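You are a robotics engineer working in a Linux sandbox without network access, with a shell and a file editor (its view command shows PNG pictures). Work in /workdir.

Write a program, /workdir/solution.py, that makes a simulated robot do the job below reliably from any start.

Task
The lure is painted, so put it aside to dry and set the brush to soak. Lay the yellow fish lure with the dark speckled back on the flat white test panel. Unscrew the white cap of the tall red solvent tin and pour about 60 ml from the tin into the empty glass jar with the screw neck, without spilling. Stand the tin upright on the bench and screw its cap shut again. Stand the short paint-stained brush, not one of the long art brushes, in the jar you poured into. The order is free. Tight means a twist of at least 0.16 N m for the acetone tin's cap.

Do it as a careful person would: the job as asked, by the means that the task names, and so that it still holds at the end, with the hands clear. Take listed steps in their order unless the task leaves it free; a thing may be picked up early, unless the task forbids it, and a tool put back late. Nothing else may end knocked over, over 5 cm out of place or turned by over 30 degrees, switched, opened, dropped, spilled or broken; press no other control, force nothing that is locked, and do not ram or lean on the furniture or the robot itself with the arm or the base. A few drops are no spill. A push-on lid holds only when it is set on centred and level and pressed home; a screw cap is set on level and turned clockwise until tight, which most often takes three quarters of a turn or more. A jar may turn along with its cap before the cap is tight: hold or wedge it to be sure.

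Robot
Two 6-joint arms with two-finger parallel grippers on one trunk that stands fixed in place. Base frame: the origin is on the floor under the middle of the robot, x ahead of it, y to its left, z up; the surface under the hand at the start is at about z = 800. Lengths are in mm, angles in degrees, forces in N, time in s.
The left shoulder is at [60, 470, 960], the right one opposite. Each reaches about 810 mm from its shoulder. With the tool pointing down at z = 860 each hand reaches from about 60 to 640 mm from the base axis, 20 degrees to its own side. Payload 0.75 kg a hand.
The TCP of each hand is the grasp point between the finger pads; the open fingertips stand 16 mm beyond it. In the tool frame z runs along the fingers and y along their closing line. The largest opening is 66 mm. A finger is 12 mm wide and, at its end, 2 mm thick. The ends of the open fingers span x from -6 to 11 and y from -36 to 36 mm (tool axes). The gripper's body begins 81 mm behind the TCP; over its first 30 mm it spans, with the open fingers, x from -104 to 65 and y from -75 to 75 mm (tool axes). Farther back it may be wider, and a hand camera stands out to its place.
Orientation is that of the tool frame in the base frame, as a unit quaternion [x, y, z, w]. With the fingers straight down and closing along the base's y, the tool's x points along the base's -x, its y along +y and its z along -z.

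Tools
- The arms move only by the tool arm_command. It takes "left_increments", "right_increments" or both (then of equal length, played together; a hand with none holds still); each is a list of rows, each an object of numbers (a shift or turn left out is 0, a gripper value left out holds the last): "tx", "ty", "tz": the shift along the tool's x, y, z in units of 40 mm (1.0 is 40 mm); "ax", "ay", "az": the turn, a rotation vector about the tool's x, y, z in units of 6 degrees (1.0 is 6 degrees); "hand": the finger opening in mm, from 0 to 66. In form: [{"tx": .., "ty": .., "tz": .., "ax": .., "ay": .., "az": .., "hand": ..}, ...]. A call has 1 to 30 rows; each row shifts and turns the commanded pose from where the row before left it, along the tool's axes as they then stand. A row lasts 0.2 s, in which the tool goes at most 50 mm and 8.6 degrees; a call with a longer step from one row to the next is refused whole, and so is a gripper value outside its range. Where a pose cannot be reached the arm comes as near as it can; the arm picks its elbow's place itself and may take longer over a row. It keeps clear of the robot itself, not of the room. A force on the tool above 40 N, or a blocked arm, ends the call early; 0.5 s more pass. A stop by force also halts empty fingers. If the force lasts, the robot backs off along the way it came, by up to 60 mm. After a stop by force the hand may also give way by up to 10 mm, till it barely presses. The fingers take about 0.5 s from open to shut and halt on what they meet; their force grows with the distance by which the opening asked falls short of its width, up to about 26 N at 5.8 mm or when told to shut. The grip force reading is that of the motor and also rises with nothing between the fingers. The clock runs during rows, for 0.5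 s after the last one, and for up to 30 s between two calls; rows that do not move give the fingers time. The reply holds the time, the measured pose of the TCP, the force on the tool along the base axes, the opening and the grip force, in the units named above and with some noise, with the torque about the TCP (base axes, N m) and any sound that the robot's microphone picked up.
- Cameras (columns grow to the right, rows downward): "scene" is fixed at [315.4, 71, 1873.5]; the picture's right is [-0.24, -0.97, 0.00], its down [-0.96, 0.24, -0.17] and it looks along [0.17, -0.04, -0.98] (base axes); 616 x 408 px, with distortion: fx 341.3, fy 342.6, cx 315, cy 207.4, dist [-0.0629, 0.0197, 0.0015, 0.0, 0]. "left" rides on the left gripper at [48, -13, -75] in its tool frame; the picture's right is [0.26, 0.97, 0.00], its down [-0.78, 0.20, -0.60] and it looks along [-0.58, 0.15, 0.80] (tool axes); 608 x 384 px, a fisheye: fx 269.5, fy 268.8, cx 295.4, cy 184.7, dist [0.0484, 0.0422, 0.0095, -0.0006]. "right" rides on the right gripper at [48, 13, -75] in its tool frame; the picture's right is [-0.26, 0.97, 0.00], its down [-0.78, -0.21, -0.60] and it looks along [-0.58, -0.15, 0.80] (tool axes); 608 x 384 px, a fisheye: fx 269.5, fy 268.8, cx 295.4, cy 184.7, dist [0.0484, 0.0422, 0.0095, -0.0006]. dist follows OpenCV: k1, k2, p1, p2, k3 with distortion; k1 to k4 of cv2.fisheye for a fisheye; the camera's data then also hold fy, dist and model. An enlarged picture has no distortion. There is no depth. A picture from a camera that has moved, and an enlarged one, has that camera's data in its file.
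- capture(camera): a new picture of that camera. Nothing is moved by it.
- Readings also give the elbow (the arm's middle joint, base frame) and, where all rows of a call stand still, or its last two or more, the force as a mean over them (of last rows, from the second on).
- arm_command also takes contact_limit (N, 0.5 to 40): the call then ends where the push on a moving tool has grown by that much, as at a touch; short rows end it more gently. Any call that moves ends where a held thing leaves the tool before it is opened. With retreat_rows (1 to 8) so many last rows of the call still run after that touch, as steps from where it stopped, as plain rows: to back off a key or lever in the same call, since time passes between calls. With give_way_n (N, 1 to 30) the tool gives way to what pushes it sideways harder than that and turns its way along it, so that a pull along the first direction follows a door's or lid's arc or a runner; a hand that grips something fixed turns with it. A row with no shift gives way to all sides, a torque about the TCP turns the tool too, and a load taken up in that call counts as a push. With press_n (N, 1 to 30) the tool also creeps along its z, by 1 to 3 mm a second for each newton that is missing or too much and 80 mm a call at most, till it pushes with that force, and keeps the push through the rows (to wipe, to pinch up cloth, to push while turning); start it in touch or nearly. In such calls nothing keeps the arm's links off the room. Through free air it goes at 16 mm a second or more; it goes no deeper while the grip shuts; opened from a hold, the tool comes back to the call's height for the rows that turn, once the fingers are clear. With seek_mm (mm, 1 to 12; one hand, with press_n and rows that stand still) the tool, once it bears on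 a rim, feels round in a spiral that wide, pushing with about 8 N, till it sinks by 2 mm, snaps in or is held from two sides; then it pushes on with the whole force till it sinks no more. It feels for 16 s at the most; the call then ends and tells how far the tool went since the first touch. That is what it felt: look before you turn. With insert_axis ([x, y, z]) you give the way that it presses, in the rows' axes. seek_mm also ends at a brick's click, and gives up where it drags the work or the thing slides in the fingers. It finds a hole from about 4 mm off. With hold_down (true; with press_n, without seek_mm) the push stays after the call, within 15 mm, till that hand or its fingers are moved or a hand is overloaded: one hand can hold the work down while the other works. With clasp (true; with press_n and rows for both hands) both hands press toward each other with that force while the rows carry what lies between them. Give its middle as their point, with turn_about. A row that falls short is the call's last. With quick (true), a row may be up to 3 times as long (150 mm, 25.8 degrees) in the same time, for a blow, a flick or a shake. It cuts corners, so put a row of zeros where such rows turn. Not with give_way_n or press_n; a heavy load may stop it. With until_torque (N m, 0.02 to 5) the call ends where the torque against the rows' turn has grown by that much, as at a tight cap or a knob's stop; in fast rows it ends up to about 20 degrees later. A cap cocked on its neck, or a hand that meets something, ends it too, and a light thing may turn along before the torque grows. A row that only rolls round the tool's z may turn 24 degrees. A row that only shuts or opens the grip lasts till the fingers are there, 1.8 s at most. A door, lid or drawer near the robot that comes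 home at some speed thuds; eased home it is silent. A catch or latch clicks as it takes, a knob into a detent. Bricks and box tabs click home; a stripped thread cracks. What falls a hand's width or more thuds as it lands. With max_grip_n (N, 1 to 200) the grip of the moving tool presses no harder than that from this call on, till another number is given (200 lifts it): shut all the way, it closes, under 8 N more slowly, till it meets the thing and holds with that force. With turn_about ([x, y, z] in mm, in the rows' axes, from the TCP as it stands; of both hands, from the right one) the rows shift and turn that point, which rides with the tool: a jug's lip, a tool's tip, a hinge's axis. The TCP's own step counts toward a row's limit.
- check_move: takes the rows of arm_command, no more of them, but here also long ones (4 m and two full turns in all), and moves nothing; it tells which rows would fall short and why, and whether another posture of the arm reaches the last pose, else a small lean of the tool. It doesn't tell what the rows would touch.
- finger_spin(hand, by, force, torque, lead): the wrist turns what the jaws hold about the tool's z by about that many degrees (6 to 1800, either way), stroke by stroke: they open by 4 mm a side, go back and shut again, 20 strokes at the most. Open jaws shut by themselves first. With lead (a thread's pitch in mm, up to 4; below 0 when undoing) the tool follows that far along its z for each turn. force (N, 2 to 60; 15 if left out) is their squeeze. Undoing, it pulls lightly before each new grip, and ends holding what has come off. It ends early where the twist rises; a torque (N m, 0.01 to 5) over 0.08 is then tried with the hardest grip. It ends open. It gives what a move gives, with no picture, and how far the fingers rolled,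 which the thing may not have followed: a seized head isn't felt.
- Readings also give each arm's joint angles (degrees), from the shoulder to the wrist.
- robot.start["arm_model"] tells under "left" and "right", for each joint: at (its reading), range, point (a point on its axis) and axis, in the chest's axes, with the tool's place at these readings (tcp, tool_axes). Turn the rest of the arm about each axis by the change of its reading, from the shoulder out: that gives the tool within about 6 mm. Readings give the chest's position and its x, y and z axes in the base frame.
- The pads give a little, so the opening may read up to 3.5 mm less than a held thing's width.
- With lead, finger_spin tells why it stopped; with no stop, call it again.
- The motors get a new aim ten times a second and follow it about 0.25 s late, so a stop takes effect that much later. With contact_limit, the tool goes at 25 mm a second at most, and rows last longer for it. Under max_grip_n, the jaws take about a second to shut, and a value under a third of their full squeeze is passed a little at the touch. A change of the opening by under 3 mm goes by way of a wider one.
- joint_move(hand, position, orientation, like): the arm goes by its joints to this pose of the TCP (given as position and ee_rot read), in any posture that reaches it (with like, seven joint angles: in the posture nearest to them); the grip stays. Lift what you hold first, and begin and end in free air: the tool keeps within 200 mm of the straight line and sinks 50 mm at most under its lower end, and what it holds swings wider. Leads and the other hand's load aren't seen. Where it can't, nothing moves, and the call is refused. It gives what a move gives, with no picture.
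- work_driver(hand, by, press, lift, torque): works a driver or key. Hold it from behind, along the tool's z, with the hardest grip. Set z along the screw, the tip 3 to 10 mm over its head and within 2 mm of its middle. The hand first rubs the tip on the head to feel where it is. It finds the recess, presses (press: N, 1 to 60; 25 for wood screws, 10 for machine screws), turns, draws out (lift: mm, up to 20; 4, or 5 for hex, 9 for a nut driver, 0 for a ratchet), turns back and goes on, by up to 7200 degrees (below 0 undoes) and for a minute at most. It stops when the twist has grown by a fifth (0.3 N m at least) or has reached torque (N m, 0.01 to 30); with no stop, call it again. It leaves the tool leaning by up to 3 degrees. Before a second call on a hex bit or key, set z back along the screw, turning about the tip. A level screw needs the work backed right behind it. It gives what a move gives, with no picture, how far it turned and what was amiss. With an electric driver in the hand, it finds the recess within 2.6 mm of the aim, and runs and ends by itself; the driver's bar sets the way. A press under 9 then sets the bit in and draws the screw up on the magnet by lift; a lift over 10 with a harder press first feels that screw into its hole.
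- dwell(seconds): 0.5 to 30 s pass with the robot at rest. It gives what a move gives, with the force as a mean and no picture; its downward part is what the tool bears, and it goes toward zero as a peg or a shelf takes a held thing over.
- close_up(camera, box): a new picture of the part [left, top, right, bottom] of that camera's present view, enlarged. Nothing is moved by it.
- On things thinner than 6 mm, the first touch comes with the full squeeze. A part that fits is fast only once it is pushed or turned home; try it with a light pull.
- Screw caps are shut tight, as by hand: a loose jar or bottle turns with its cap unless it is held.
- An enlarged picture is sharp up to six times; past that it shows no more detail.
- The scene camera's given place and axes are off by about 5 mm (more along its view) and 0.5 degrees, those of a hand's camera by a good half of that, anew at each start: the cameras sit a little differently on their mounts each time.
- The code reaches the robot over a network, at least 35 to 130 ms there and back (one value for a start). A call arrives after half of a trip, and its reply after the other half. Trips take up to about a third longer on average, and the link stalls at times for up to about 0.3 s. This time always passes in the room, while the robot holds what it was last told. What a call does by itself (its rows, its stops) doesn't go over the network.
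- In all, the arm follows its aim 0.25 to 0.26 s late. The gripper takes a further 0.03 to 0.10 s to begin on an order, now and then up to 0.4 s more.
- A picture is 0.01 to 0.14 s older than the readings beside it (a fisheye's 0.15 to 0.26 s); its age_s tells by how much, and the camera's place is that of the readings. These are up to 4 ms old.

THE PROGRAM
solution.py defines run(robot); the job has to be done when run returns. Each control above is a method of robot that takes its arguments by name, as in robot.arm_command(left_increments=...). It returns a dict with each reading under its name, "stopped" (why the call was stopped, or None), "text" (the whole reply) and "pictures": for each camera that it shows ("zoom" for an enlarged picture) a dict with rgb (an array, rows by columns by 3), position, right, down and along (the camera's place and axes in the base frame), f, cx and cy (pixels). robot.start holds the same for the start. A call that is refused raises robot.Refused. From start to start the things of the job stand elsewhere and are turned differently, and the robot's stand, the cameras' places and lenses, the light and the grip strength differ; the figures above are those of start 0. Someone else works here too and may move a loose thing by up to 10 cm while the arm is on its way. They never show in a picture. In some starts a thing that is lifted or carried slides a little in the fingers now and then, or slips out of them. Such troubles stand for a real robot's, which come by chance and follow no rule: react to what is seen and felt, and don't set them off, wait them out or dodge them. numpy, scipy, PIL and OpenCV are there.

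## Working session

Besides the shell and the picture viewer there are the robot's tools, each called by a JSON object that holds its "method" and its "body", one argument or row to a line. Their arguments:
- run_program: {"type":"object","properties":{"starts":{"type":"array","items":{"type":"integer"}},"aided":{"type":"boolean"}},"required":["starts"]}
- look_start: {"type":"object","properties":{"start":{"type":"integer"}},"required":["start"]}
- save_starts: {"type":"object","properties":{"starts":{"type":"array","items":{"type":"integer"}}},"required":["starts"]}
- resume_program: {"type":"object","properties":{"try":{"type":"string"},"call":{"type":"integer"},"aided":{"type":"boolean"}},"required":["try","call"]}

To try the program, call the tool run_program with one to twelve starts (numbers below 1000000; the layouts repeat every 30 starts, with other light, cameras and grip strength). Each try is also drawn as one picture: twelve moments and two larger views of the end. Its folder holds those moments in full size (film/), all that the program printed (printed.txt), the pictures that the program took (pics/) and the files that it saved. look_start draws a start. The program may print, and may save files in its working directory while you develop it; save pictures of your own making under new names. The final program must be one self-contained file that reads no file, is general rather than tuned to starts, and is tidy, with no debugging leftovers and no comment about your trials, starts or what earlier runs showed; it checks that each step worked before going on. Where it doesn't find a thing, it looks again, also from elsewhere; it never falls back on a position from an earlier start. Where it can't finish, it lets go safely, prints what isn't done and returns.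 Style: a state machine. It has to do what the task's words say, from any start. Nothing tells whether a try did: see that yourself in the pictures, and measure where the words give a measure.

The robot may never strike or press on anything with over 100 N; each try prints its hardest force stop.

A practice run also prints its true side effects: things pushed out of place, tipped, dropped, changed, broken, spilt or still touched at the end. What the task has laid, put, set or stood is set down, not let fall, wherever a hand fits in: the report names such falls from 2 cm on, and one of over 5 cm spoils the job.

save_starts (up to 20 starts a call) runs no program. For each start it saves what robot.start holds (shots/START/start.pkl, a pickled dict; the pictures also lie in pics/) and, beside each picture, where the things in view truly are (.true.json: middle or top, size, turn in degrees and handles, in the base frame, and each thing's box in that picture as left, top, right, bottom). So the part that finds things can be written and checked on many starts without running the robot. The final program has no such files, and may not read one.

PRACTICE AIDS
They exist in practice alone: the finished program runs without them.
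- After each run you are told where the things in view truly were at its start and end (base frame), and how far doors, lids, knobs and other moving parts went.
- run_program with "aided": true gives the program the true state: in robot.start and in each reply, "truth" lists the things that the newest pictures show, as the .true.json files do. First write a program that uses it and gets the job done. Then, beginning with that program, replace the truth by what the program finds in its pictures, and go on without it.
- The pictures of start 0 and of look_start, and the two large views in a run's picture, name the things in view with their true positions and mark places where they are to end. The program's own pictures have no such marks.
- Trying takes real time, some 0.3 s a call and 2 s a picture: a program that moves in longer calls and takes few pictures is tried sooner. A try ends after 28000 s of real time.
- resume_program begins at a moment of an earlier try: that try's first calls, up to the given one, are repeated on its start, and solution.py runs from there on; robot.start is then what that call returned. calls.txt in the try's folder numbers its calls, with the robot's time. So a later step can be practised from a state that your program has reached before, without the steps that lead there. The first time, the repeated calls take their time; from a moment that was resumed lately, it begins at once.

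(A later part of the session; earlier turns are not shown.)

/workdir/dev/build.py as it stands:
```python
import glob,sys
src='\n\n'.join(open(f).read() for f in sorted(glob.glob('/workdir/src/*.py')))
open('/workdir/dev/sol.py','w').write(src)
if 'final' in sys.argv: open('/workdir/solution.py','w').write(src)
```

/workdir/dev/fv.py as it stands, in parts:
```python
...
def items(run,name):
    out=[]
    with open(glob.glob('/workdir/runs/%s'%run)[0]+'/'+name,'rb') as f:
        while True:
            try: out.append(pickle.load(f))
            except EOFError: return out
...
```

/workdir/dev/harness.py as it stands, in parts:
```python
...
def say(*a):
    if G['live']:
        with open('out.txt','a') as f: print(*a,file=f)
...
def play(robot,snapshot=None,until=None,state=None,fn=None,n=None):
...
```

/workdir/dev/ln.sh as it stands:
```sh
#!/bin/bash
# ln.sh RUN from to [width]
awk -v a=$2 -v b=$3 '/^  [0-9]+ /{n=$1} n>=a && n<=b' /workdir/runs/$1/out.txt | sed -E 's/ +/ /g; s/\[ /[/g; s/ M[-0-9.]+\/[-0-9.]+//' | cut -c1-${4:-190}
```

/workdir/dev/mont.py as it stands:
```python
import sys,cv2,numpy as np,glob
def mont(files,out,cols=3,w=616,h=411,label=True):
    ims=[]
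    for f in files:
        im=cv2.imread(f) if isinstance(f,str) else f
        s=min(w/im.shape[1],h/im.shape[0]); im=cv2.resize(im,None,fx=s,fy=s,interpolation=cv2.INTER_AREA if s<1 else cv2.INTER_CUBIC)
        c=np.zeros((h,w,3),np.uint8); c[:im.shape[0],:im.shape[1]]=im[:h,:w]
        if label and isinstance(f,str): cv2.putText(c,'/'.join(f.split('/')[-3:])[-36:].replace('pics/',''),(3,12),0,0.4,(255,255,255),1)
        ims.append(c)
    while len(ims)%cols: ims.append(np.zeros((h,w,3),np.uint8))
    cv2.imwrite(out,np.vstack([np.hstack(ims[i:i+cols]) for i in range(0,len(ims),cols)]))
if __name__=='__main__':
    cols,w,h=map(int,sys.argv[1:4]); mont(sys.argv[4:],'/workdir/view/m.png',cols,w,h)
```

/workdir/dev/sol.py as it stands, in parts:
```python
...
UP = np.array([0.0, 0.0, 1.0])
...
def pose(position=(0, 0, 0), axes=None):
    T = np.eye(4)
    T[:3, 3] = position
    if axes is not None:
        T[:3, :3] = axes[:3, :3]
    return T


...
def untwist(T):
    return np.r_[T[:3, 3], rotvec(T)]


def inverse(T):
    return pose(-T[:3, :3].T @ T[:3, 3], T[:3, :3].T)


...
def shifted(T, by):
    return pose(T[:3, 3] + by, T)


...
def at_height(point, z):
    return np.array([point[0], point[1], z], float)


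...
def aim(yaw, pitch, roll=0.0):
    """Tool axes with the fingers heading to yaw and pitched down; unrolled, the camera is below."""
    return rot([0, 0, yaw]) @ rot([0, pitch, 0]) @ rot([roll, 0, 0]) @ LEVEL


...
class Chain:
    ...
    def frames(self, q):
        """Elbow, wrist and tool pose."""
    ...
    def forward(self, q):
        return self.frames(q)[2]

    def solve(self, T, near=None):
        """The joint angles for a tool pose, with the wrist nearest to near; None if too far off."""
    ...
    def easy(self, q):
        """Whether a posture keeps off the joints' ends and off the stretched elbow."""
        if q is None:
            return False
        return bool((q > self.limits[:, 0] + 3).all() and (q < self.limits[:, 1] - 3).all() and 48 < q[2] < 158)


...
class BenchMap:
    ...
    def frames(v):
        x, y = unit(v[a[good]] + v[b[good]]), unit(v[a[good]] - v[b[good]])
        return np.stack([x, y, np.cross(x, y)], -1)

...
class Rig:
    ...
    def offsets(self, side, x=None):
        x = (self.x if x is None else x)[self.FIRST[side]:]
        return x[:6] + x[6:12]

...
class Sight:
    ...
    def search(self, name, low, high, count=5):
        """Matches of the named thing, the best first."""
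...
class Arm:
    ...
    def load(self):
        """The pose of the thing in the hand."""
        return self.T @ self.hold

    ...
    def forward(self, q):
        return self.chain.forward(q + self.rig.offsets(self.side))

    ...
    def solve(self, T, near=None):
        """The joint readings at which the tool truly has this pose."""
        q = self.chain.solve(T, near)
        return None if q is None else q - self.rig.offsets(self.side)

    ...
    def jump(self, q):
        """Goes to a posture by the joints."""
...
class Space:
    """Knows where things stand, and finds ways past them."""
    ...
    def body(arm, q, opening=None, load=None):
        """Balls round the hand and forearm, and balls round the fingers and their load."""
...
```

```bash
cd /workdir && cat dev/fv.py; python3 - <<'E'
import sys; sys.path.insert(0,'dev')
from fv import items
for n,k,r,i in items('026_start15','log.pkl'):
    if i in (197,202,203,212,213,214,215,216,217,232,233):
        print(i,n,{a:(len(b) if isinstance(b,list) else b) for a,b in k.items()}); t=r['text']; print('   ',[l for l in t.split('\n') if not l.startswith(('left_','right_','chest','t:'))])
E
```

```text
"""fv.py RUN n1 n2 ... : draws the fits made at those call numbers (RUN may be repeated) -> view/m.png ; vN: plain view N"""
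import sys,glob,pickle; sys.path.insert(0,'/workdir/dev')
from sol import *
from mont import mont
def items(run,name):
    out=[]
    with open(glob.glob('/workdir/runs/%s'%run)[0]+'/'+name,'rb') as f:
        while True:
            try: out.append(pickle.load(f))
            except EOFError: return out
def draw(view,look,T,T0=None,size=500,tol=0.8,label='',pad=25):
    P=apply(T,look[:,0]); px=view.project(P); sc=Sight(view).scores(look,T[None],tol)[0]
    H,W=view.rgb.shape[:2]; ok=view.holds(px)
    lo=np.clip(px[ok].min(0)-pad,0,[W,H]).astype(int); hi=np.clip(px[ok].max(0)+pad,0,[W,H]).astype(int)
    s=size/(hi-lo).max(); im=cv2.resize(view.rgb[lo[1]:hi[1],lo[0]:hi[0],::-1].astype(np.uint8),None,fx=s,fy=s,interpolation=cv2.INTER_CUBIC)
    if T0 is not None:
        for p in view.project(apply(T0,look[:,0])): cv2.circle(im,tuple(((p-lo+.5)*s).astype(int).tolist()),1,(255,128,0),-1)
    for p,c in zip(px,sc): cv2.circle(im,tuple(((p-lo+.5)*s).astype(int).tolist()),2,(0,255,0) if c>.5 else (0,220,220) if c>.15 else (0,0,255),-1)
    cv2.putText(im,label,(3,12),0,0.45,(255,0,255),1)
    return im
if __name__=='__main__':
    ims=[]
    for a in sys.argv[1:]:
        if '_' in a: run=a; F=V=None; continue
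        if a[0]=='v':
            V=V or items(run,'views.pkl')
            for v in V:
                if v['n']==int(a[1:]): im=v['view'].rgb[...,::-1].astype(np.uint8).copy(); cv2.putText(im,run+' '+a,(3,14),0,0.5,(255,0,255),1); ims.append(im)
        else:
            F=F or items(run,'fits.pkl')
            ims+=[draw(f['view'],f['look'],f['m'].T,f['T'],label='%s %d'%(run,f['n'])) for f in F if f['n']==int(a)]
    c=min(3,len(ims)) if len(ims)<10 else 4
    mont(ims,'/workdir/view/m.png',c,*((500,400) if c<4 else (400,300)))
197 close_up {'camera': 'scene', 'box': 4}
    ['6.29 times; it has an f, cx and cy of its own']
202 arm_command {'right_increments': 30}
    ["right joints allow a turn about the tool's z of: [250.0, -90.0]"]
203 arm_command {'right_increments': 5}
    ["right joints allow a turn about the tool's z of: [260.0, -90.0]"]
212 arm_command {'right_increments': 1}
    ["right joints allow a turn about the tool's z of: [230.0, 0.0]"]
213 arm_command {'right_increments': 1}
    ["right joints allow a turn about the tool's z of: [240.0, -110.0]"]
214 arm_command {'right_increments': 2, 'max_grip_n': 200}
    ["right joints allow a turn about the tool's z of: [240.0, -110.0]"]
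215 arm_command {'right_increments': 2, 'max_grip_n': 200}
    ["right joints allow a turn about the tool's z of: [240.0, -110.0]"]
216 arm_command {'right_increments': 2}
    ["right joints allow a turn about the tool's z of: [250.0, -100.0]"]
217 arm_command {'right_increments': 30}
    ["right joints allow a turn about the tool's z of: [240.0, -110.0]"]
232 arm_command {'right_increments': 1}
    ["right joints allow a turn about the tool's z of: [80.0, 0.0]"]
233 arm_command {'right_increments': 1}
    ["right joints allow a turn about the tool's z of: [240.0, -110.0]"]
```

```bash
cd /workdir && grep -E '^  [0-9]+ [0-9]+ \S+ r ' runs/026_start15/out.txt | sed -E 's/ +/ /g; s/\[ /[/g' | awk '{for(i=1;i<=NF;i++) if($i ~ /^e[0-9]/) e=$i; n=split($3,a,"/"); printf "%s:%s:%s ",$1,a[n],e}'; echo; dev/ln.sh 026_start15 188 197 170; python3 - <<'E'
import sys; sys.path.insert(0,'dev')
from fv import items
for n,k,r,i in items('026_start15','log.pkl'):
    if i in (212,213,232,233):
        print(i,k); print(r['right_position'],r['right_joint angles'])
    if i==213: print(r['text'])
E
```

```text
4:go:e2.6 5:jump:e1.6 6:go:e1.4 27:go:e1.1 29:go:e3.8 31:go:e1.7 33:go:e3.1 35:go:e1.7 37:go:e1.4 60:grip:e2.5 61:go:e2.2 63:move:e1.5 65:nudge:e2.3 66:move:e2.9 67:nudge:e2.2 68:nudge:e0.9 69:grip:e1.5 70:carry:e1.2 71:nudge:e1.0 72:move:e1.5 73:move:e1.4 74:move:e1.2 75:move:e4.0 76:move:e6.9 104:carry:e1.2 108:move:e1.3 112:move:e0.9 115:move:e1.8 118:move:e4.2 121:move:e4.9 124:move:e4.9 127:move:e4.2 130:move:e4.2 133:move:e3.8 136:move:e3.7 138:move:e3.8 140:move:e3.8 142:move:e3.8 144:move:e3.5 146:move:e0.6 148:move:e1.1 149:move:e0.7 151:carry:e3.1 152:nudge:e2.0 153:move:e1.0 154:move:e1.4 155:move:e2.1 156:move:e5.1 193:jump:e0.3 194:grip:e0.4 195:move:e0.6 196:go:e4.4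 201:grip:e4.9 202:go:e76.6 203:go:e3.1 205:move:e2.1 206:nudge:e0.5 207:move:e0.5 208:move:e1.4 209:move:e2.0 210:move:e2.8 211:move:e3.5 212:move:e4.2 213:ease:e4.1 214:grip:e4.8 215:grip:e5.1 216:move:e5.3 217:go:e7.4 218:go:e7.0 222:grip:e7.2 223:go:e7.8 225:move:e7.4 226:nudge:e1.9 227:move:e1.9 228:move:e2.2 229:move:e2.8 230:move:e3.3 231:move:e3.9 232:move:e4.5 233:ease:e8.0 234:grip:e9.1 235:grip:e9.5 236:move:e10.9 237:go:e13.3 238:go:e13.2 242:grip:e13.3 243:go:e10.4 245:move:e13.3 246:nudge:e4.0 247:move:e4.4 248:move:e4.2 249:move:e4.1 250:move:e4.2 251:move:e4.6 252:move:e5.1 253:move:e5.6 254:move:e6.2 255:move:e6.8 256:ease:e13.1 257:grip:e13.8 258:grip:e15.7 259:move:e14.9 260:go:e19.2 264:grip:e19.3 265:go:e17.9 267:move:e18.9 268:nudge:e8.2 269:move:e7.8 270:move:e7.3 271:move:e7.2 272:move:e7.5 273:move:e7.5 274:move:e7.2 275:move:e7.0 276:move:e7.1 277:move:e7.3 278:move:e7.9 279:move:e8.6 280:move:e9.3 281:move:e10.0 282:move:e10.8 283:ease:e17.3 284:grip:e18.3 285:grip:e19.3 286:move:e20.4 287:go:e24.3 291:grip:e24.4 292:go:e22.1 293:jump:e0.8 294:go:e0.4 296:move:e1.8 297:nudge:e0.9 298:move:e0.9 299:move:e1.4 300:move:e2.2 301:move:e2.8 302:move:e3.5 303:move:e4.0 304:move:e4.7 305:ease:e2.5 306:grip:e3.6 307:grip:e5.4 308:move:e5.5 309:go:e6.4 310:go:e6.3 314:grip:e6.5 315:go:e6.9 317:move:e6.6 318:nudge:e2.3 319:move:e2.2 320:move:e2.3 321:move:e2.7 322:move:e3.4 323:move:e4.0 324:move:e4.7 325:ease:e6.9 326:grip:e7.6 327:grip:e8.2 328:move:e9.9 329:go:e12.6 330:go:e12.3 334:grip:e12.5 335:go:e10.8 337:move:e12.3 338:nudge:e3.5 339:move:e3.9 340:move:e3.7 341:move:e3.7 342:move:e3.8 343:move:e4.0 344:move:e4.5 345:move:e5.0 346:move:e5.7 347:ease:e11.8 348:grip:e13.3 349:grip:e13.7 350:move:e15.2 351:go:e17.7 
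 188 331 tighten/roll l p[301. 83.2 974.3] e0.7 q[59 20 78 -3 82 47] w29.2 F8/-3 row 3 (left hand): the torque grew by the amount asked
STATE leave_tin call 188 t 331.0 cpu 38
 189 332 leave_tin/release/ease/jump l p[300.9 83.3 974.3] e0.3 q[59 20 78 -3 82 47] w29.2 F3/-1 
 190 333 leave_tin/release/grip l p[300.9 83.2 974.2] e0.3 q[59 20 78 -3 82 47] w50.2 F12/4 
 191 334 rise/move l p[300.5 84.2 1013.3] e1.4 q[58 20 72 -3 90 47] w50.2 F9/-9 
 192 339 park/go l p[230.8 559.3 1109.8] e1.0 q[-27 -30 108 -3 104 47] w50.2 F13/8 
 193 340 let_go_of_tin/release/ease/jump r p[305.3 87.1 888.2] e0.3 q[67 38 104 -2 -45 1] w47.8 F6/-6 
 194 341 let_go_of_tin/release/grip r p[305.5 87.3 888.6] e0.4 q[67 38 104 -2 -45 1] w65.8 F4/-4 tin[303,86,886,-23,0]e[0,4,-1] cap[303,86,965,172,0] 
 195 343 let_go_of_tin/move r p[271.1 10. 888.6] e0.6 q[67 30 124 -2 -57 1] w65.8 F17/-10 
 196 348 park/go r p[225.9 -558.9 1108.7] e4.4 q[-28 -31 109 -2 102 0] w65.8 F7/-7 
 search tin ['0.97', '0.97', '0.97', '0.97'] [301.9 83.4] 0 err [-1.1 -2.6]
STATE pick_brush call 197 t 348.2 cpu 38
 search jar ['0.90', '0.00', '0.00', '0.00'] [375.3 -286.9] 0 err [-3.7 -1.9]
 search brush ['0.93', '0.24', '0.00', '0.00'] [332.3 -170.6] 13 err [-2.7 -1.6]
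212 {'right_increments': [{'tx': -0.013958746522229148, 'ty': -4.59193180603279e-05, 'tz': 0.01853576587007808, 'ax': 0.0007148811054425294, 'ay': -0.0020555329197521157, 'az': -0.00012067296230194168}]}
[280.5, -176.3, 816.8] [66.8, 13.6, 0.0, 135.2, -75.3, 26.7, -61.3]
213 {'right_increments': [{'tx': 0.29066756850856734, 'ty': -0.1576453067668247, 'tz': -0.2876589582188956, 'ax': 0.1916047928034541, 'ay': 0.19431257788137665, 'az': 0.10125502777552504}]}
[278.8, -176.1, 820.3] [67.1, 12.9, 0.0, 134.9, -72.2, 27.3, -64.2]
t: 368.4
left_position: [222.0, 563.5, 1111.6]
left_ee_rot: [-0.612, 0.79, 0.025, -0.011]
left_contact_force: [2.6, 1.8, 1.1]
left_moment: [-0.01, -0.02, -0.02]
left_grip_width: 50.2
left_finger_force: 0.1
left_joint angles: [-27.2, -30.4, 0.0, 108.4, -2.7, 103.7, 47.7]
left_elbow: [-29.1, 424.0, 1248.9]
right_position: [278.8, -176.1, 820.3]
right_ee_rot: [0.947, 0.133, 0.291, -0.042]
right_contact_force: [0.9, -1.5, -6.9]
right_moment: [0.24, 0.31, 0.13]
right_grip_width: 29.8
right_finger_force: 0.1
right_joint angles: [67.1, 12.9, 0.0, 134.9, -72.2, 27.3, -64.2]
right_elbow: [109.0, -355.1, 1239.0]
right joints allow a turn about the tool's z of: [240.0, -110.0]
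chest position: [-0.0, -0.1, 960.1]
chest axes: [[1.0, 0.0, 0.0], [0.0, 1.0, 0.0], [0.0, 0.0, 1.0]]
232 {'right_increments': [{'tx': -0.01435472335214456, 'ty': 0.00015432472766860884, 'tz': 0.018519073839942734, 'ax': 0.000853602830432695, 'ay': -0.0026088862522892857, 'az': -0.00022686405076102151}]}
[280.3, -177.6, 816.2] [66.7, 13.6, 0.0, 135.1, -73.8, 26.9, -62.6]
233 {'right_increments': [{'tx': 0.3709824468708035, 'ty': -0.1075011266329838, 'tz': -0.41346638417418263, 'ax': 0.16375871960886096, 'ay': 0.20022363180572902, 'az': 0.10616142686148877}]}
[279.6, -179.6, 823.9] [66.7, 11.9, 0.0, 135.0, -69.7, 27.6, -67.3]
```

```bash
cd /workdir; ls runs/026_start15 runs/026_start15/film | head -70; sed -n '/^class Chain/,/^class View/p' src/00_geometry.py
```

```text
runs/026_start15:
big.pkl
calls.txt
film
film.png
fits.pkl
log.pkl
out.txt
pics
printed.txt
s037_find_lure.pkl
s039_pick_lure.pkl
s048_lay_lure.pkl
s055_find_lure.pkl
s058_take_tin.pkl
s076_uncap.pkl
s101_pour.pkl
s147_stand_tin.pkl
s156_seat_cap.pkl
s165_tighten.pkl
s188_leave_tin.pkl
s197_pick_brush.pkl
s215_pick_brush.pkl
s235_pick_brush.pkl
s258_pick_brush.pkl
s285_pick_brush.pkl
s307_pick_brush.pkl
s327_pick_brush.pkl
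s349_let_go.pkl
solution.py
views.pkl

runs/026_start15/film:
00_0s.png
01_24s.png
02_49s.png
03_84s.png
04_107s.png
05_136s.png
06_174s.png
07_221s.png
08_278s.png
09_367s.png
10_453s.png
11_562s.png
class Chain:
    """Kinematics of one arm: waist, shoulder, elbow and a roll-pitch-roll wrist."""

    def __init__(self, model, chest):
        points = np.array(model["point"]) + chest
        self.shoulder, elbow, wrist = points[1], points[3], points[5]
        self.upper, self.fore = norm(elbow - self.shoulder), norm(wrist - elbow)
        self.hand = norm(np.array(model["tcp"]) + chest - wrist)
        self.crook = 11.23
        self.sign = np.sign(model["axis"][0][2])
        self.limits = np.delete(np.array(model["range"]), 2, 0)

    def frames(self, q):
        """Elbow, wrist and tool pose."""
        R = rot([0, 0, self.sign * q[0]])
        elbow = self.shoulder + R @ rot([0, q[1] + self.crook, 0])[:, 2] * self.upper
        R = R @ rot([0, q[1] + q[2] - 90, 0])
        wrist = elbow + R[:, 0] * self.fore
        R = R @ rot([self.sign * q[3], 0, 0]) @ rot([0, q[4], 0]) @ rot([self.sign * q[5], 0, 0]) @ LEVEL
        return elbow, wrist, pose(wrist + R[:, 2] * self.hand, R)

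    def forward(self, q):
        return self.frames(q)[2]

    def solve(self, T, near=None):
        """The joint angles for a tool pose, with the wrist nearest to near; None if too far off."""
        w = T[:3, 3] - T[:3, 2] * self.hand - self.shoulder
        a, b, d = self.upper, self.fore, norm(w)
        if not 100 < d < a + b - 1:
            return None
        rise = np.degrees(np.arcsin(w[2] / d))
        lean = 90 - rise - np.degrees(np.arccos((a * a + d * d - b * b) / (2 * a * d))) - self.crook
        dip = np.degrees(np.arccos((b * b + d * d - a * a) / (2 * b * d))) - rise
        M = (rot([0, 0, bearing(w)]) @ rot([0, dip, 0])).T @ T[:3, :3] @ LEVEL.T
        options = []
        for s in (1, -1):
            wrist = np.degrees([self.sign * np.arctan2(s * M[1, 0], -s * M[2, 0]),
                                s * np.arccos(np.clip(M[0, 0], -1, 1)),
                                self.sign * np.arctan2(s * M[0, 1], s * M[0, 2])])
            options.append(np.r_[self.sign * bearing(w), lean, dip + 90 - lean, wrist])
        return min(options, key=lambda q: abs(q[3]) if near is None else abs(q - near).sum())

    def easy(self, q):
        """Whether a posture keeps off the joints' ends and off the stretched elbow."""
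        if q is None:
            return False
        return bool((q > self.limits[:, 0] + 3).all() and (q < self.limits[:, 1] - 3).all() and 48 < q[2] < 158)
```

View /workdir/runs/026_start15/film/09_367s.png

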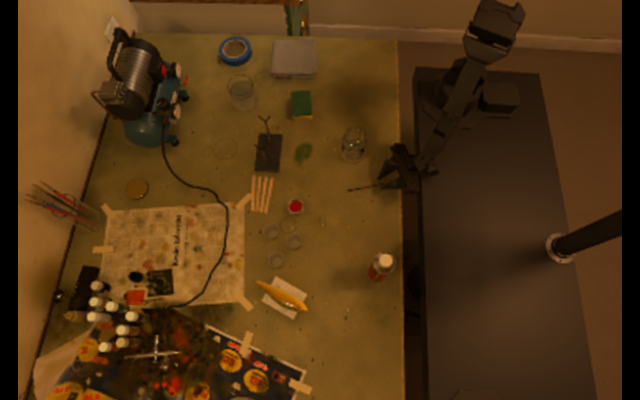

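```bash
cd /workdir && cat dev/x1.py | head -30; cat > dev/x3.py <<'E'
import sys; sys.path.insert(0,'/workdir/dev')
from harness import *
def rows_to(A,B):
    step=untwist(inverse(A)@B)/[40,40,40,6,6,6]
    return dict(zip(("tx","ty","tz","ax","ay","az"),step.tolist()))
def fn(job):
    arm=job.right; rb=job.link.robot.r
    arm.jump(arm.q)
    C=arm.command
    rows=[];A=C
    for k in range(30):
        B=shifted(C,-4*(k+1)*UP); rows.append(rows_to(A,B)); A=B
    r=rb.check_move(right_increments=rows)
    say('C',C[:3,3]); say({k:v for k,v in r.items() if k!='pictures'})
E
python3 dev/build.py; cat > solution.py <<'E'
import sys; sys.path.insert(0,'/workdir/dev')
from harness import play
import x3
def run(robot): play(robot,'026_start15/s197_pick_brush',fn=x3.fn,n=203)
E
```

```text
from harness import *
def film(job):
    def tip(self,jar,yaw):
        arm=self.right
        tool=lambda t: pouring(jar,yaw,t)@inverse(arm.hold)
        def shots(n):
            for i in range(n): self.eyes.zoom('left',square(jar,45,BENCH+60,BENCH+150))
        arm.move(tool(60),spin=20,rest=1); arm.settle(tool(60),2); self.left.move(shifted(self.left.T,80*UP),rest=2); self.eyes.look('left')
        arm.move(tool(70),tool(80),spin=10,rest=2)
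        for t in (84,85.5,87,88.5,90):
            arm.move(tool(t),spin=5); shots(6 if t>84 else 1)
        arm.move(tool(86),spin=15); shots(3)
        arm.move(tool(76),spin=15); shots(2)
    TinSteps.tip=tip
    TinSteps.stand_tin=lambda s:None
    job.pour()
    job.eyes.zoom('scene',square(job.things['jar'][:3,3],80,BENCH,BENCH+100))
```

{"method": "resume_program", "body": {
  "try": "026_start15",
  "call": 203,
  "aided": true
}}

```text
start 15: the program ran to its end; ended at 360 s after 2 calls; force stops 0; side effects: none; picture: runs/027_start15/film.png
truly, at the start (base frame, mm): yellow zander lure middle [348.0, 210.0, 810.0], turned -87.0 degrees; white test panel middle [552.0, 164.0, 802.0], turned -26.0 degrees; acetone tin middle [438.0, -10.0, 886.0], turned -40.0 degrees; waste paint jar middle [379.0, -285.0, 850.0], turned -133.0 degrees; painting bench top top [695.0, 250.0, 800.0], turned -90.0 degrees; stained paint brush middle [335.0, -169.0, 803.0], turned 14.0 degrees; acetone tin's cap middle [438.0, -10.0, 965.0], turned -40.0 degrees; china pot of red paint middle [540.0, -90.0, 815.0], turned -90.0 degrees; plastic mixing cup middle [535.0, 15.0, 821.0], turned -90.0 degrees; plastic mixing cup middle [580.0, 70.0, 821.0], turned -90.0 degrees; plastic mixing cup middle [600.0, -10.0, 821.0], turned -90.0 degrees
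truly, at the end (base frame, mm): yellow zander lure middle [560.0, 162.0, 814.0], turned -25.0 degrees; white test panel middle [552.0, 164.0, 802.0], turned -26.0 degrees; acetone tin middle [303.0, 86.0, 886.0], turned -23.0 degrees; waste paint jar middle [379.0, -285.0, 850.0], turned -133.0 degrees; painting bench top top [695.0, 250.0, 800.0], turned -90.0 degrees; stained paint brush middle [335.0, -169.0, 803.0], turned 14.0 degrees; acetone tin's cap middle [303.0, 86.0, 965.0], turned 172.0 degrees; china pot of red paint middle [540.0, -90.0, 815.0], turned -90.0 degrees; plastic mixing cup middle [535.0, 15.0, 821.0], turned -90.0 degrees; clean stirring stick middle [625.0, -130.0, 801.0], turned -94.0 degrees; plastic mixing cup middle [600.0, -10.0, 821.0], turned -90.0 degrees; clean stirring stick middle [641.0, -132.0, 801.0], turned -91.0 degrees; airbrush stand middle [640.0, -270.0, 867.0], turned -90.0 degrees; sponge middle [550.0, -440.0, 816.0]; clean stirring stick middle [657.0, -134.0, 801.0], turned -88.0 degrees; plastic mixing cup middle [580.0, 70.0, 821.0], turned -90.0 degrees
```

```bash
cd /workdir && cut -c1-2500 runs/027_start15/out.txt
```

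```text
0  lure[560,162,814,-25,2] panel[552,164,802,-26,0] tin[303,86,886,-23,0] jar[379,-285,850,-133,0] brush[335,-169,803,14,0] cap[303,86,965,172,0]
  204 360 fn/jump r p[ 280.3 -183.1  880.6] e0.3 q[ 68   2 132 -53  34 -86] w29.8 F7/-7 M0.02/0.18 
C [ 283.9 -169.6  897.2]
{'stopped': None, 'text': "right hand would fall short: row 20, 21, 22, 23, 24, 25, 26, 27, 28, 29, 30 (row 20: the arm would meet the robot's body; short by 4.0 mm and 0.0 degrees; no clear posture reaches the last pose from here; it does with the tool turned by [-8.0, 29.0, 1.0] degrees about the base axes)", 'right hand would fall short': "row 20, 21, 22, 23, 24, 25, 26, 27, 28, 29, 30 (row 20: the arm would meet the robot's body; short by 4.0 mm and 0.0 degrees; no clear posture reaches the last pose from here; it does with the tool turned by [-8.0, 29.0, 1.0] degrees about the base axes)", 'truth': [{'name': 'yellow zander lure', 'centre': [560.0, 162.0, 814.0], 'size': [176.0, 46.0, 21.0], 'yaw': -25.0, 'tilt': 2, 'foot_top_z': [800.0, 827.0]}, {'name': 'white test panel', 'centre': [552.0, 164.0, 802.0], 'size': [101.0, 76.0, 4.0], 'yaw': -26.0, 'tilt': 0, 'foot_top_z': [800.0, 804.0]}, {'name': 'acetone tin', 'centre': [303.0, 86.0, 886.0], 'size': [52.0, 52.0, 172.0], 'yaw': -23.0, 'tilt': 0, 'foot_top_z': [800.0, 972.0]}, {'name': 'waste paint jar', 'centre': [379.0, -285.0, 850.0], 'size': [72.0, 72.0, 100.0], 'yaw': -133.0, 'tilt': 0, 'foot_top_z': [800.0, 900.0]}, {'name': 'painting bench top', 'top': [695.0, 250.0, 800.0], 'size': [1940.0, 890.0], 'yaw': -90.0}, {'name': 'stained paint brush', 'centre': [335.0, -169.0, 803.0], 'size': [117.0, 9.0, 6.0], 'yaw': 14.0, 'tilt': 0, 'foot_top_z': [800.0, 806.0]}, {'name': "acetone tin's cap", 'centre': [303.0, 86.0, 965.0], 'size': [31.0,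 31.0, 19.0], 'yaw': 172.0, 'tilt': 0, 'foot_top_z': [956.0, 975.0]}, {'name': 'china pot of red paint', 'centre': [540.0, -90.0, 815.0], 'size': [44.0, 44.0, 30.0], 'yaw': -90.0, 'tilt': 0, 'foot_top_z': [800.0, 830.0]}, {'name': 'plastic mixing cup', 'centre': [535.0, 15.0, 821.0], 'size': [44.0, 42.0, 42.0], 'yaw': -90.0, 'tilt': 0, 'foot_top_z': [800.0, 842.0]}, {'name': 'clean stirring stick', 'centre': [625.0, -130.0, 801.0], 'size': [114.0, 10.0, 2.0], 'yaw': -94.0, 'tilt': 0, 'foot_top_z': [800.0, 802.0]}, {'name': 'plastic mixing cup', 'centre': [600.0, -10.0, 821.0], 'size': [44.0, 42.0, 42.0], 'yaw': -90.0, 'tilt': 0, 'foot_top_z': [800.0, 842.0]}, {'name': 'clean stirring stick', 'centre': [641.0, -132.0, 801.0], 'size': [114.0, 10.0, 2.0], 'yaw': -91.0, 'tilt': 0, 'foot_top_z': [800.0, 802.0]}, {'name': 'airbrush stand', 'centre': [640.0, -270.0, 867.0], 'size': [130.0, 75.0, 133.0], 'yaw': -90.0, 'tilt': 0, 'foot_top_z': [800.0, 933.0]}, {'name': 'spo
END {'tin', 'cap', 'lure', 'pour'} call 204
```

```bash
cd /workdir
cat > dev/x3.py <<'E'
import sys; sys.path.insert(0,'/workdir/dev')
from harness import *
import re
def rows_to(A,B):
    step=untwist(inverse(A)@B)/[40,40,40,6,6,6]
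    return dict(zip(("tx","ty","tz","ax","ay","az"),step.tolist()))
def fn(job):
    arm=job.right; rb=job.link.robot.r
    arm.jump(arm.solve(pose([330,-200,1000],aim(45,80))))
    C=arm.command; rng=np.random.default_rng(0); out=[]
    cases=[(x,-170,aim(60,90,0),90,0,0) for x in (100,140,160,170,180,190,200,220,240)]
    for i in range(260):
        x,y=rng.uniform(240,380),rng.uniform(-300,150); pitch=rng.uniform(0,70); roll=rng.choice([0,0,180,90,-90]); yaw=rng.uniform(-20,80)
        cases.append((x,y,aim(yaw,pitch,roll),pitch,roll,yaw))
    for x,y,R,pitch,roll,yaw in cases:
        T=pose([x,y,950],R); q=arm.chain.solve(T)
        if q is None or not arm.chain.easy(q): continue
        q0=arm.chain.solve(C)
        poses=[arm.chain.forward(c) for c in np.linspace(q0,q,5)[1:]]+[shifted(T,-7*(k+1)*UP) for k in range(26)]
        rows=[rows_to(A,B) for A,B in zip([C]+poses,poses)]
        try: r=rb.check_move(right_increments=rows)
        except Exception as e: say('ref',e); continue
        m=re.search(r'\(row (\d+): ([^;]*); short by ([\d.]+)',r['text'])
        out.append((T,m and (int(m[1]),m[2],float(m[3])),(x,y,pitch,roll,yaw)))
    pickle.dump(out,open('body.pkl','wb'))
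E
sed -i 's/n=203/n=197/' solution.py
```

```text
(no output)
```

{"method": "resume_program", "body": {
  "try": "026_start15",
  "call": 203,
  "aided": false
}}

```text
start 15: the program ran to its end; ended at 386 s after 233 calls; force stops 0; side effects: none; picture: runs/028_start15/film.png
truly, at the start (base frame, mm): yellow zander lure middle [348.0, 210.0, 810.0], turned -87.0 degrees; white test panel middle [552.0, 164.0, 802.0], turned -26.0 degrees; acetone tin middle [438.0, -10.0, 886.0], turned -40.0 degrees; waste paint jar middle [379.0, -285.0, 850.0], turned -133.0 degrees; painting bench top top [695.0, 250.0, 800.0], turned -90.0 degrees; stained paint brush middle [335.0, -169.0, 803.0], turned 14.0 degrees; acetone tin's cap middle [438.0, -10.0, 965.0], turned -40.0 degrees; china pot of red paint middle [540.0, -90.0, 815.0], turned -90.0 degrees; plastic mixing cup middle [535.0, 15.0, 821.0], turned -90.0 degrees; plastic mixing cup middle [580.0, 70.0, 821.0], turned -90.0 degrees; plastic mixing cup middle [600.0, -10.0, 821.0], turned -90.0 degrees
truly, at the end (base frame, mm): yellow zander lure middle [560.0, 162.0, 814.0], turned -25.0 degrees; white test panel middle [552.0, 164.0, 802.0], turned -26.0 degrees; acetone tin middle [303.0, 86.0, 886.0], turned -23.0 degrees; waste paint jar middle [379.0, -285.0, 850.0], turned -133.0 degrees; painting bench top top [695.0, 250.0, 800.0], turned -90.0 degrees; stained paint brush middle [335.0, -169.0, 803.0], turned 14.0 degrees; acetone tin's cap middle [303.0, 86.0, 965.0], turned 172.0 degrees; china pot of red paint middle [540.0, -90.0, 815.0], turned -90.0 degrees; plastic mixing cup middle [535.0, 15.0, 821.0], turned -90.0 degrees; clean stirring stick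 middle [625.0, -130.0, 801.0], turned -94.0 degrees; airbrush stand middle [640.0, -270.0, 867.0], turned -90.0 degrees; sponge middle [550.0, -440.0, 816.0]; clean stirring stick middle [641.0, -132.0, 801.0], turned -91.0 degrees; plastic mixing cup middle [600.0, -10.0, 821.0], turned -90.0 degrees; clean stirring stick middle [657.0, -134.0, 801.0], turned -88.0 degrees; clean stirring stick middle [673.0, -136.0, 801.0], turned -85.0 degrees
```

```bash
cd /workdir && cat > dev/t14.py <<'E'
import sys; sys.path.insert(0,'dev')
from sol import *
import pickle
from collections import Counter
out=pickle.load(open('runs/028_start15/body.pkl','rb'))
job,_=pickle.load(open('runs/026_start15/s197_pick_brush.pkl','rb')); arm=job.right
print(Counter(m and m[1] for T,m,c in out))
for T,m,c in out[:9]: print(np.round(c),m and (950-7*(m[0]-4),m[1:]))
R=[]
for T,m,c in out[9:]:
    if m and ('body' not in m[1] or m[0]<=4): continue
    z=950-7*(m[0]-4)+3.5 if m else 768
    T=pose(at_height(T[:3,3],z),T); q=arm.chain.solve(T)
    e,w,_=arm.chain.frames(q)
    R.append((bool(m),z,*c,*w))
R=np.array(R); np.set_printoptions(suppress=True,linewidth=200)
H=R[R[:,0]>0]
for r in (0,180,90,-90):
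    A=H[H[:,5]==r]; print(r,len(A)); print(A[np.argsort(A[:,4])][:,1:].round().astype(int)[::2])
E
python3 dev/t14.py
```

```text
Counter({"the arm would meet the robot's body": 96, None: 89, "the arm can't take that pose from this posture": 39, 'joint 6 at its end (1 is at the shoulder)': 8})
[ 100 -170   90    0    0] (845, ("the arm would meet the robot's body", 8.0))
[ 140 -170   90    0    0] (845, ("the arm would meet the robot's body", 8.0))
[ 160 -170   90    0    0] (845, ("the arm would meet the robot's body", 8.0))
[ 170 -170   90    0    0] (845, ("the arm would meet the robot's body", 7.0))
[ 180 -170   90    0    0] (845, ("the arm would meet the robot's body", 7.0))
[ 190 -170   90    0    0] (845, ("the arm would meet the robot's body", 7.0))
[ 200 -170   90    0    0] (838, ("the arm would meet the robot's body", 5.0))
[ 220 -170   90    0    0] (796, ("the arm would meet the robot's body", 5.0))
[ 240 -170   90    0    0] None
0 35
[[ 856  263 -141    1    0   73  204 -332  858]
 [ 842  324 -234    4    0   20  137 -301  854]
 [ 834  316  -26    6    0   44  172 -163  855]
 [ 890  249   27    6    0   20   62  -40  912]
 [ 834  243  -39   13    0   78  201 -229  881]
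 [ 800  301  -70   14    0   58  198 -234  847]
 [ 800  375  -47   18    0    4  186  -61  862]
 [ 856  274 -178   26    0   15  101 -225  944]
 [ 848  241 -218   29    0   18   75 -271  947]
 [ 772  342  -63   33    0    2  174  -70  879]
 [ 834  259 -249   37    0   32  123 -334  954]
 [ 772  300 -109   41    0   -8  151  -89  903]
 [ 786  267  -40   42    0   76  232 -184  920]
 [ 792  263 -168   48    0   48  173 -268  940]
 [ 786  261 -261   52    0   69  216 -377  942]
 [ 786  267 -270   54    0   62  212 -373  947]
 [ 800  243 -226   62    0   36  167 -281  976]
 [ 778  265  -89   69    0   17  198 -109  966]]
180 20
[[ 946  263   63    2  180   27   86  -28  952]
 [ 828  351  -35    9  180   12  159  -77  859]
 [ 904  308  -86   18  180   -4  119  -71  967]
 [ 898  324   83   20  180    7  138   60  967]
 [ 884  241 -168   28  180  -13   69 -129  977]
 [ 862  290  -44   35  180  -12  131   -9  978]
 [ 856  276 -162   39  180   24  135 -225  982]
 [ 848  282  -54   43  180   41  172 -151  984]
 [ 828  327 -213   48  180  -12  197 -184  976]
 [ 828  261 -174   51  180   37  160 -249  983]]
90 18
[[ 848  271  -49    1   90   51  146 -205  851]
 [ 904  249   79    5   90   23   66    1  921]
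 [ 890  253  -40   14   90   29   83 -133  938]
 [ 820  286  125   14   90   31  120   24  869]
 [ 814  349   74   18   90    0  159   74  876]
 [ 772  281  -32   25   90   54  174 -178  856]
 [ 862  255  -19   29   90   41  124 -134  959]
 [ 856  269  -18   35   90   -1  105  -15  969]
 [ 772  321 -213   37   90  -11  164 -182  891]]
-90 15
[[ 890  285  -82    7  -90  -10   90  -47  917]
 [ 820  293 -190   21  -90   76  249 -372  891]
 [ 772  356 -296   26  -90  -12  180 -258  858]
 [ 856  255  -97   28  -90   55  153 -241  948]
 [ 856  287 -232   32  -90    3  117 -241  960]
 [ 834  257 -108   44  -90   51  165 -220  972]
 [ 828  261  -35   49  -90   11  132  -60  978]
 [ 792  287 -147   58  -90   25  191 -192  961]]
```

```bash
cd /workdir && cat > dev/t14.py <<'E'
import sys; sys.path.insert(0,'dev')
from sol import *
import pickle
out=pickle.load(open('runs/028_start15/body.pkl','rb'))
job,_=pickle.load(open('runs/026_start15/s197_pick_brush.pkl','rb')); arm=job.right
S=[]
for T,m,c in out:
    if m and ('body' not in m[1] or m[0]<=5): continue
    z=950-7*(m[0]-4)+3.5 if m else 768
    T=pose(at_height(T[:3,3],z),T); q=arm.chain.solve(T)
    S.append((bool(m),c,np.vstack(Space.body(arm,q-job.rig.offsets('right'),30,(None,None)))))
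def cl(b,X,Z):
    s,o=b[:,0]-X,b[:,2]-Z
    d=np.where((s>0)&(o>0),np.hypot(s,o),np.maximum(s,o))-b[:,3]; return d.min(),d.argmin()
res=[]
for X in range(170,230,5):
    for Z in range(800,840,3):
        h=np.array([cl(b,X,Z)[0] for m,c,b in S if m]); f=np.array([cl(b,X,Z)[0] for m,c,b in S if not m])
        res.append((np.sqrt((h**2).mean()),X,Z,h.min(),h.max(),f.min()))
for r in sorted(res)[:4]: print(np.round(r,1))
X,Z=sorted(res)[0][1:3]
for m,c,b in sorted(S,key=lambda s:-cl(s[2],X,Z)[0]):
    if m and abs(cl(b,X,Z)[0])>7: print(np.round(c),np.round(cl(b,X,Z)))
E
python3 dev/t14.py; python3 - <<'E'
import sys,glob; sys.path.insert(0,'/workdir/dev')
from fv import items
for d in sorted(glob.glob('/workdir/runs/026_start*')):
    L=items(d.split('/')[-1],'log.pkl')
    b=[t for n,k,r,i in L for t in r.get('truth',[]) if 'bench' in t['name']][0]
    print(d[-7:],b['top'],b['yaw'],L[0][2]['chest position'])
E
```

```text
[  7.4 175.  827.  -17.5  14.6 -10. ]
[  7.5 175.  830.  -20.5  11.6 -13. ]
[  7.5 170.  830.  -20.5  13.4 -11.4]
[  7.6 180.  827.  -17.5  14.6 -12. ]
[253. 137.  47. -90.  36.] [15.  3.]
[ 267. -270.   54.    0.   62.] [14.  3.]
[269. -18.  35.  90.  -1.] [13.  0.]
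[268. -47.  42.   0.  66.] [12.  3.]
[ 263. -122.   64.   90.   36.] [12.  0.]
[267. 137.  47.   0.  64.] [12.  3.]
[261. -35.  49. -90.  11.] [11.  3.]
[ 257. -108.   44.  -90.   51.] [11.  3.]
[249.  76.  27.  90.  13.] [11.  0.]
[342. -63.  33.   0.   2.] [10.  7.]
[ 261. -261.   52.    0.   69.] [10.  3.]
[ 220 -170   90    0    0] [10. 16.]
[259.  25.  37.  90.  11.] [10.  0.]
[ 245. -219.   54.  -90.  -18.] [10. 16.]
[250.  79.  29.  90.  19.] [9. 0.]
[ 316. -249.   28.    0.  -20.] [9. 5.]
[255. -19.  29.  90.  41.] [8. 0.]
[246.  20.  40. -90.  63.] [7. 3.]
[ 247. -118.   14.   90.  -11.] [7. 0.]
[330.  27.   6.   0.  15.] [-7.  7.]
[285. -33.  24.   0.  19.] [-8.  6.]
[351. -35.   9. 180.  12.] [-10.   7.]
[ 356. -296.   26.  -90.  -12.] [-11.   7.]
[329. -77.  11.   0.  12.] [-11.   5.]
[301. -70.  14.   0.  58.] [-12.   7.]
[257.  82.  18.  90.  57.] [-12.   5.]
[286. 125.  14.  90.  31.] [-13.   0.]
[281. -32.  25.  90.  54.] [-13.   7.]
[ 282. -110.    2.    0.   47.] [-14.   7.]
[ 296. -168.   19.   90.   38.] [-14.   5.]
[316. -26.   6.   0.  44.] [-14.   7.]
[ 324. -234.    4.    0.   20.] [-15.   7.]
[271. -49.   1.  90.  51.] [-18.   7.]
start13 [695.0, 200.0, 800.0] -90.0 [0.1, 0.1, 959.9]
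start14 [695.0, 350.0, 800.0] -90.0 [-0.1, 0.2, 960.1]
start15 [695.0, 250.0, 800.0] -90.0 [-0.0, -0.1, 960.1]
start16 [695.0, 250.0, 800.0] -90.0 [-0.1, 0.0, 960.1]
start18 [695.0, 350.0, 800.0] -90.0 [-0.1, -0.2, 959.9]
start19 [695.0, 200.0, 800.0] -90.0 [0.0, -0.1, 960.0]
start20 [695.0, 250.0, 800.0] -90.0 [-0.1, -0.0, 960.0]
start21 [695.0, 150.0, 800.0] -90.0 [0.0, -0.1, 960.1]
start22 [695.0, 250.0, 800.0] -90.0 [-0.1, 0.1, 959.9]
start23 [695.0, 250.0, 800.0] -90.0 [0.1, -0.2, 960.0]
start24 [695.0, 250.0, 800.0] -90.0 [-0.0, 0.1, 960.0]
start25 [695.0, 250.0, 800.0] -90.0 [0.0, 0.1, 960.0]
```

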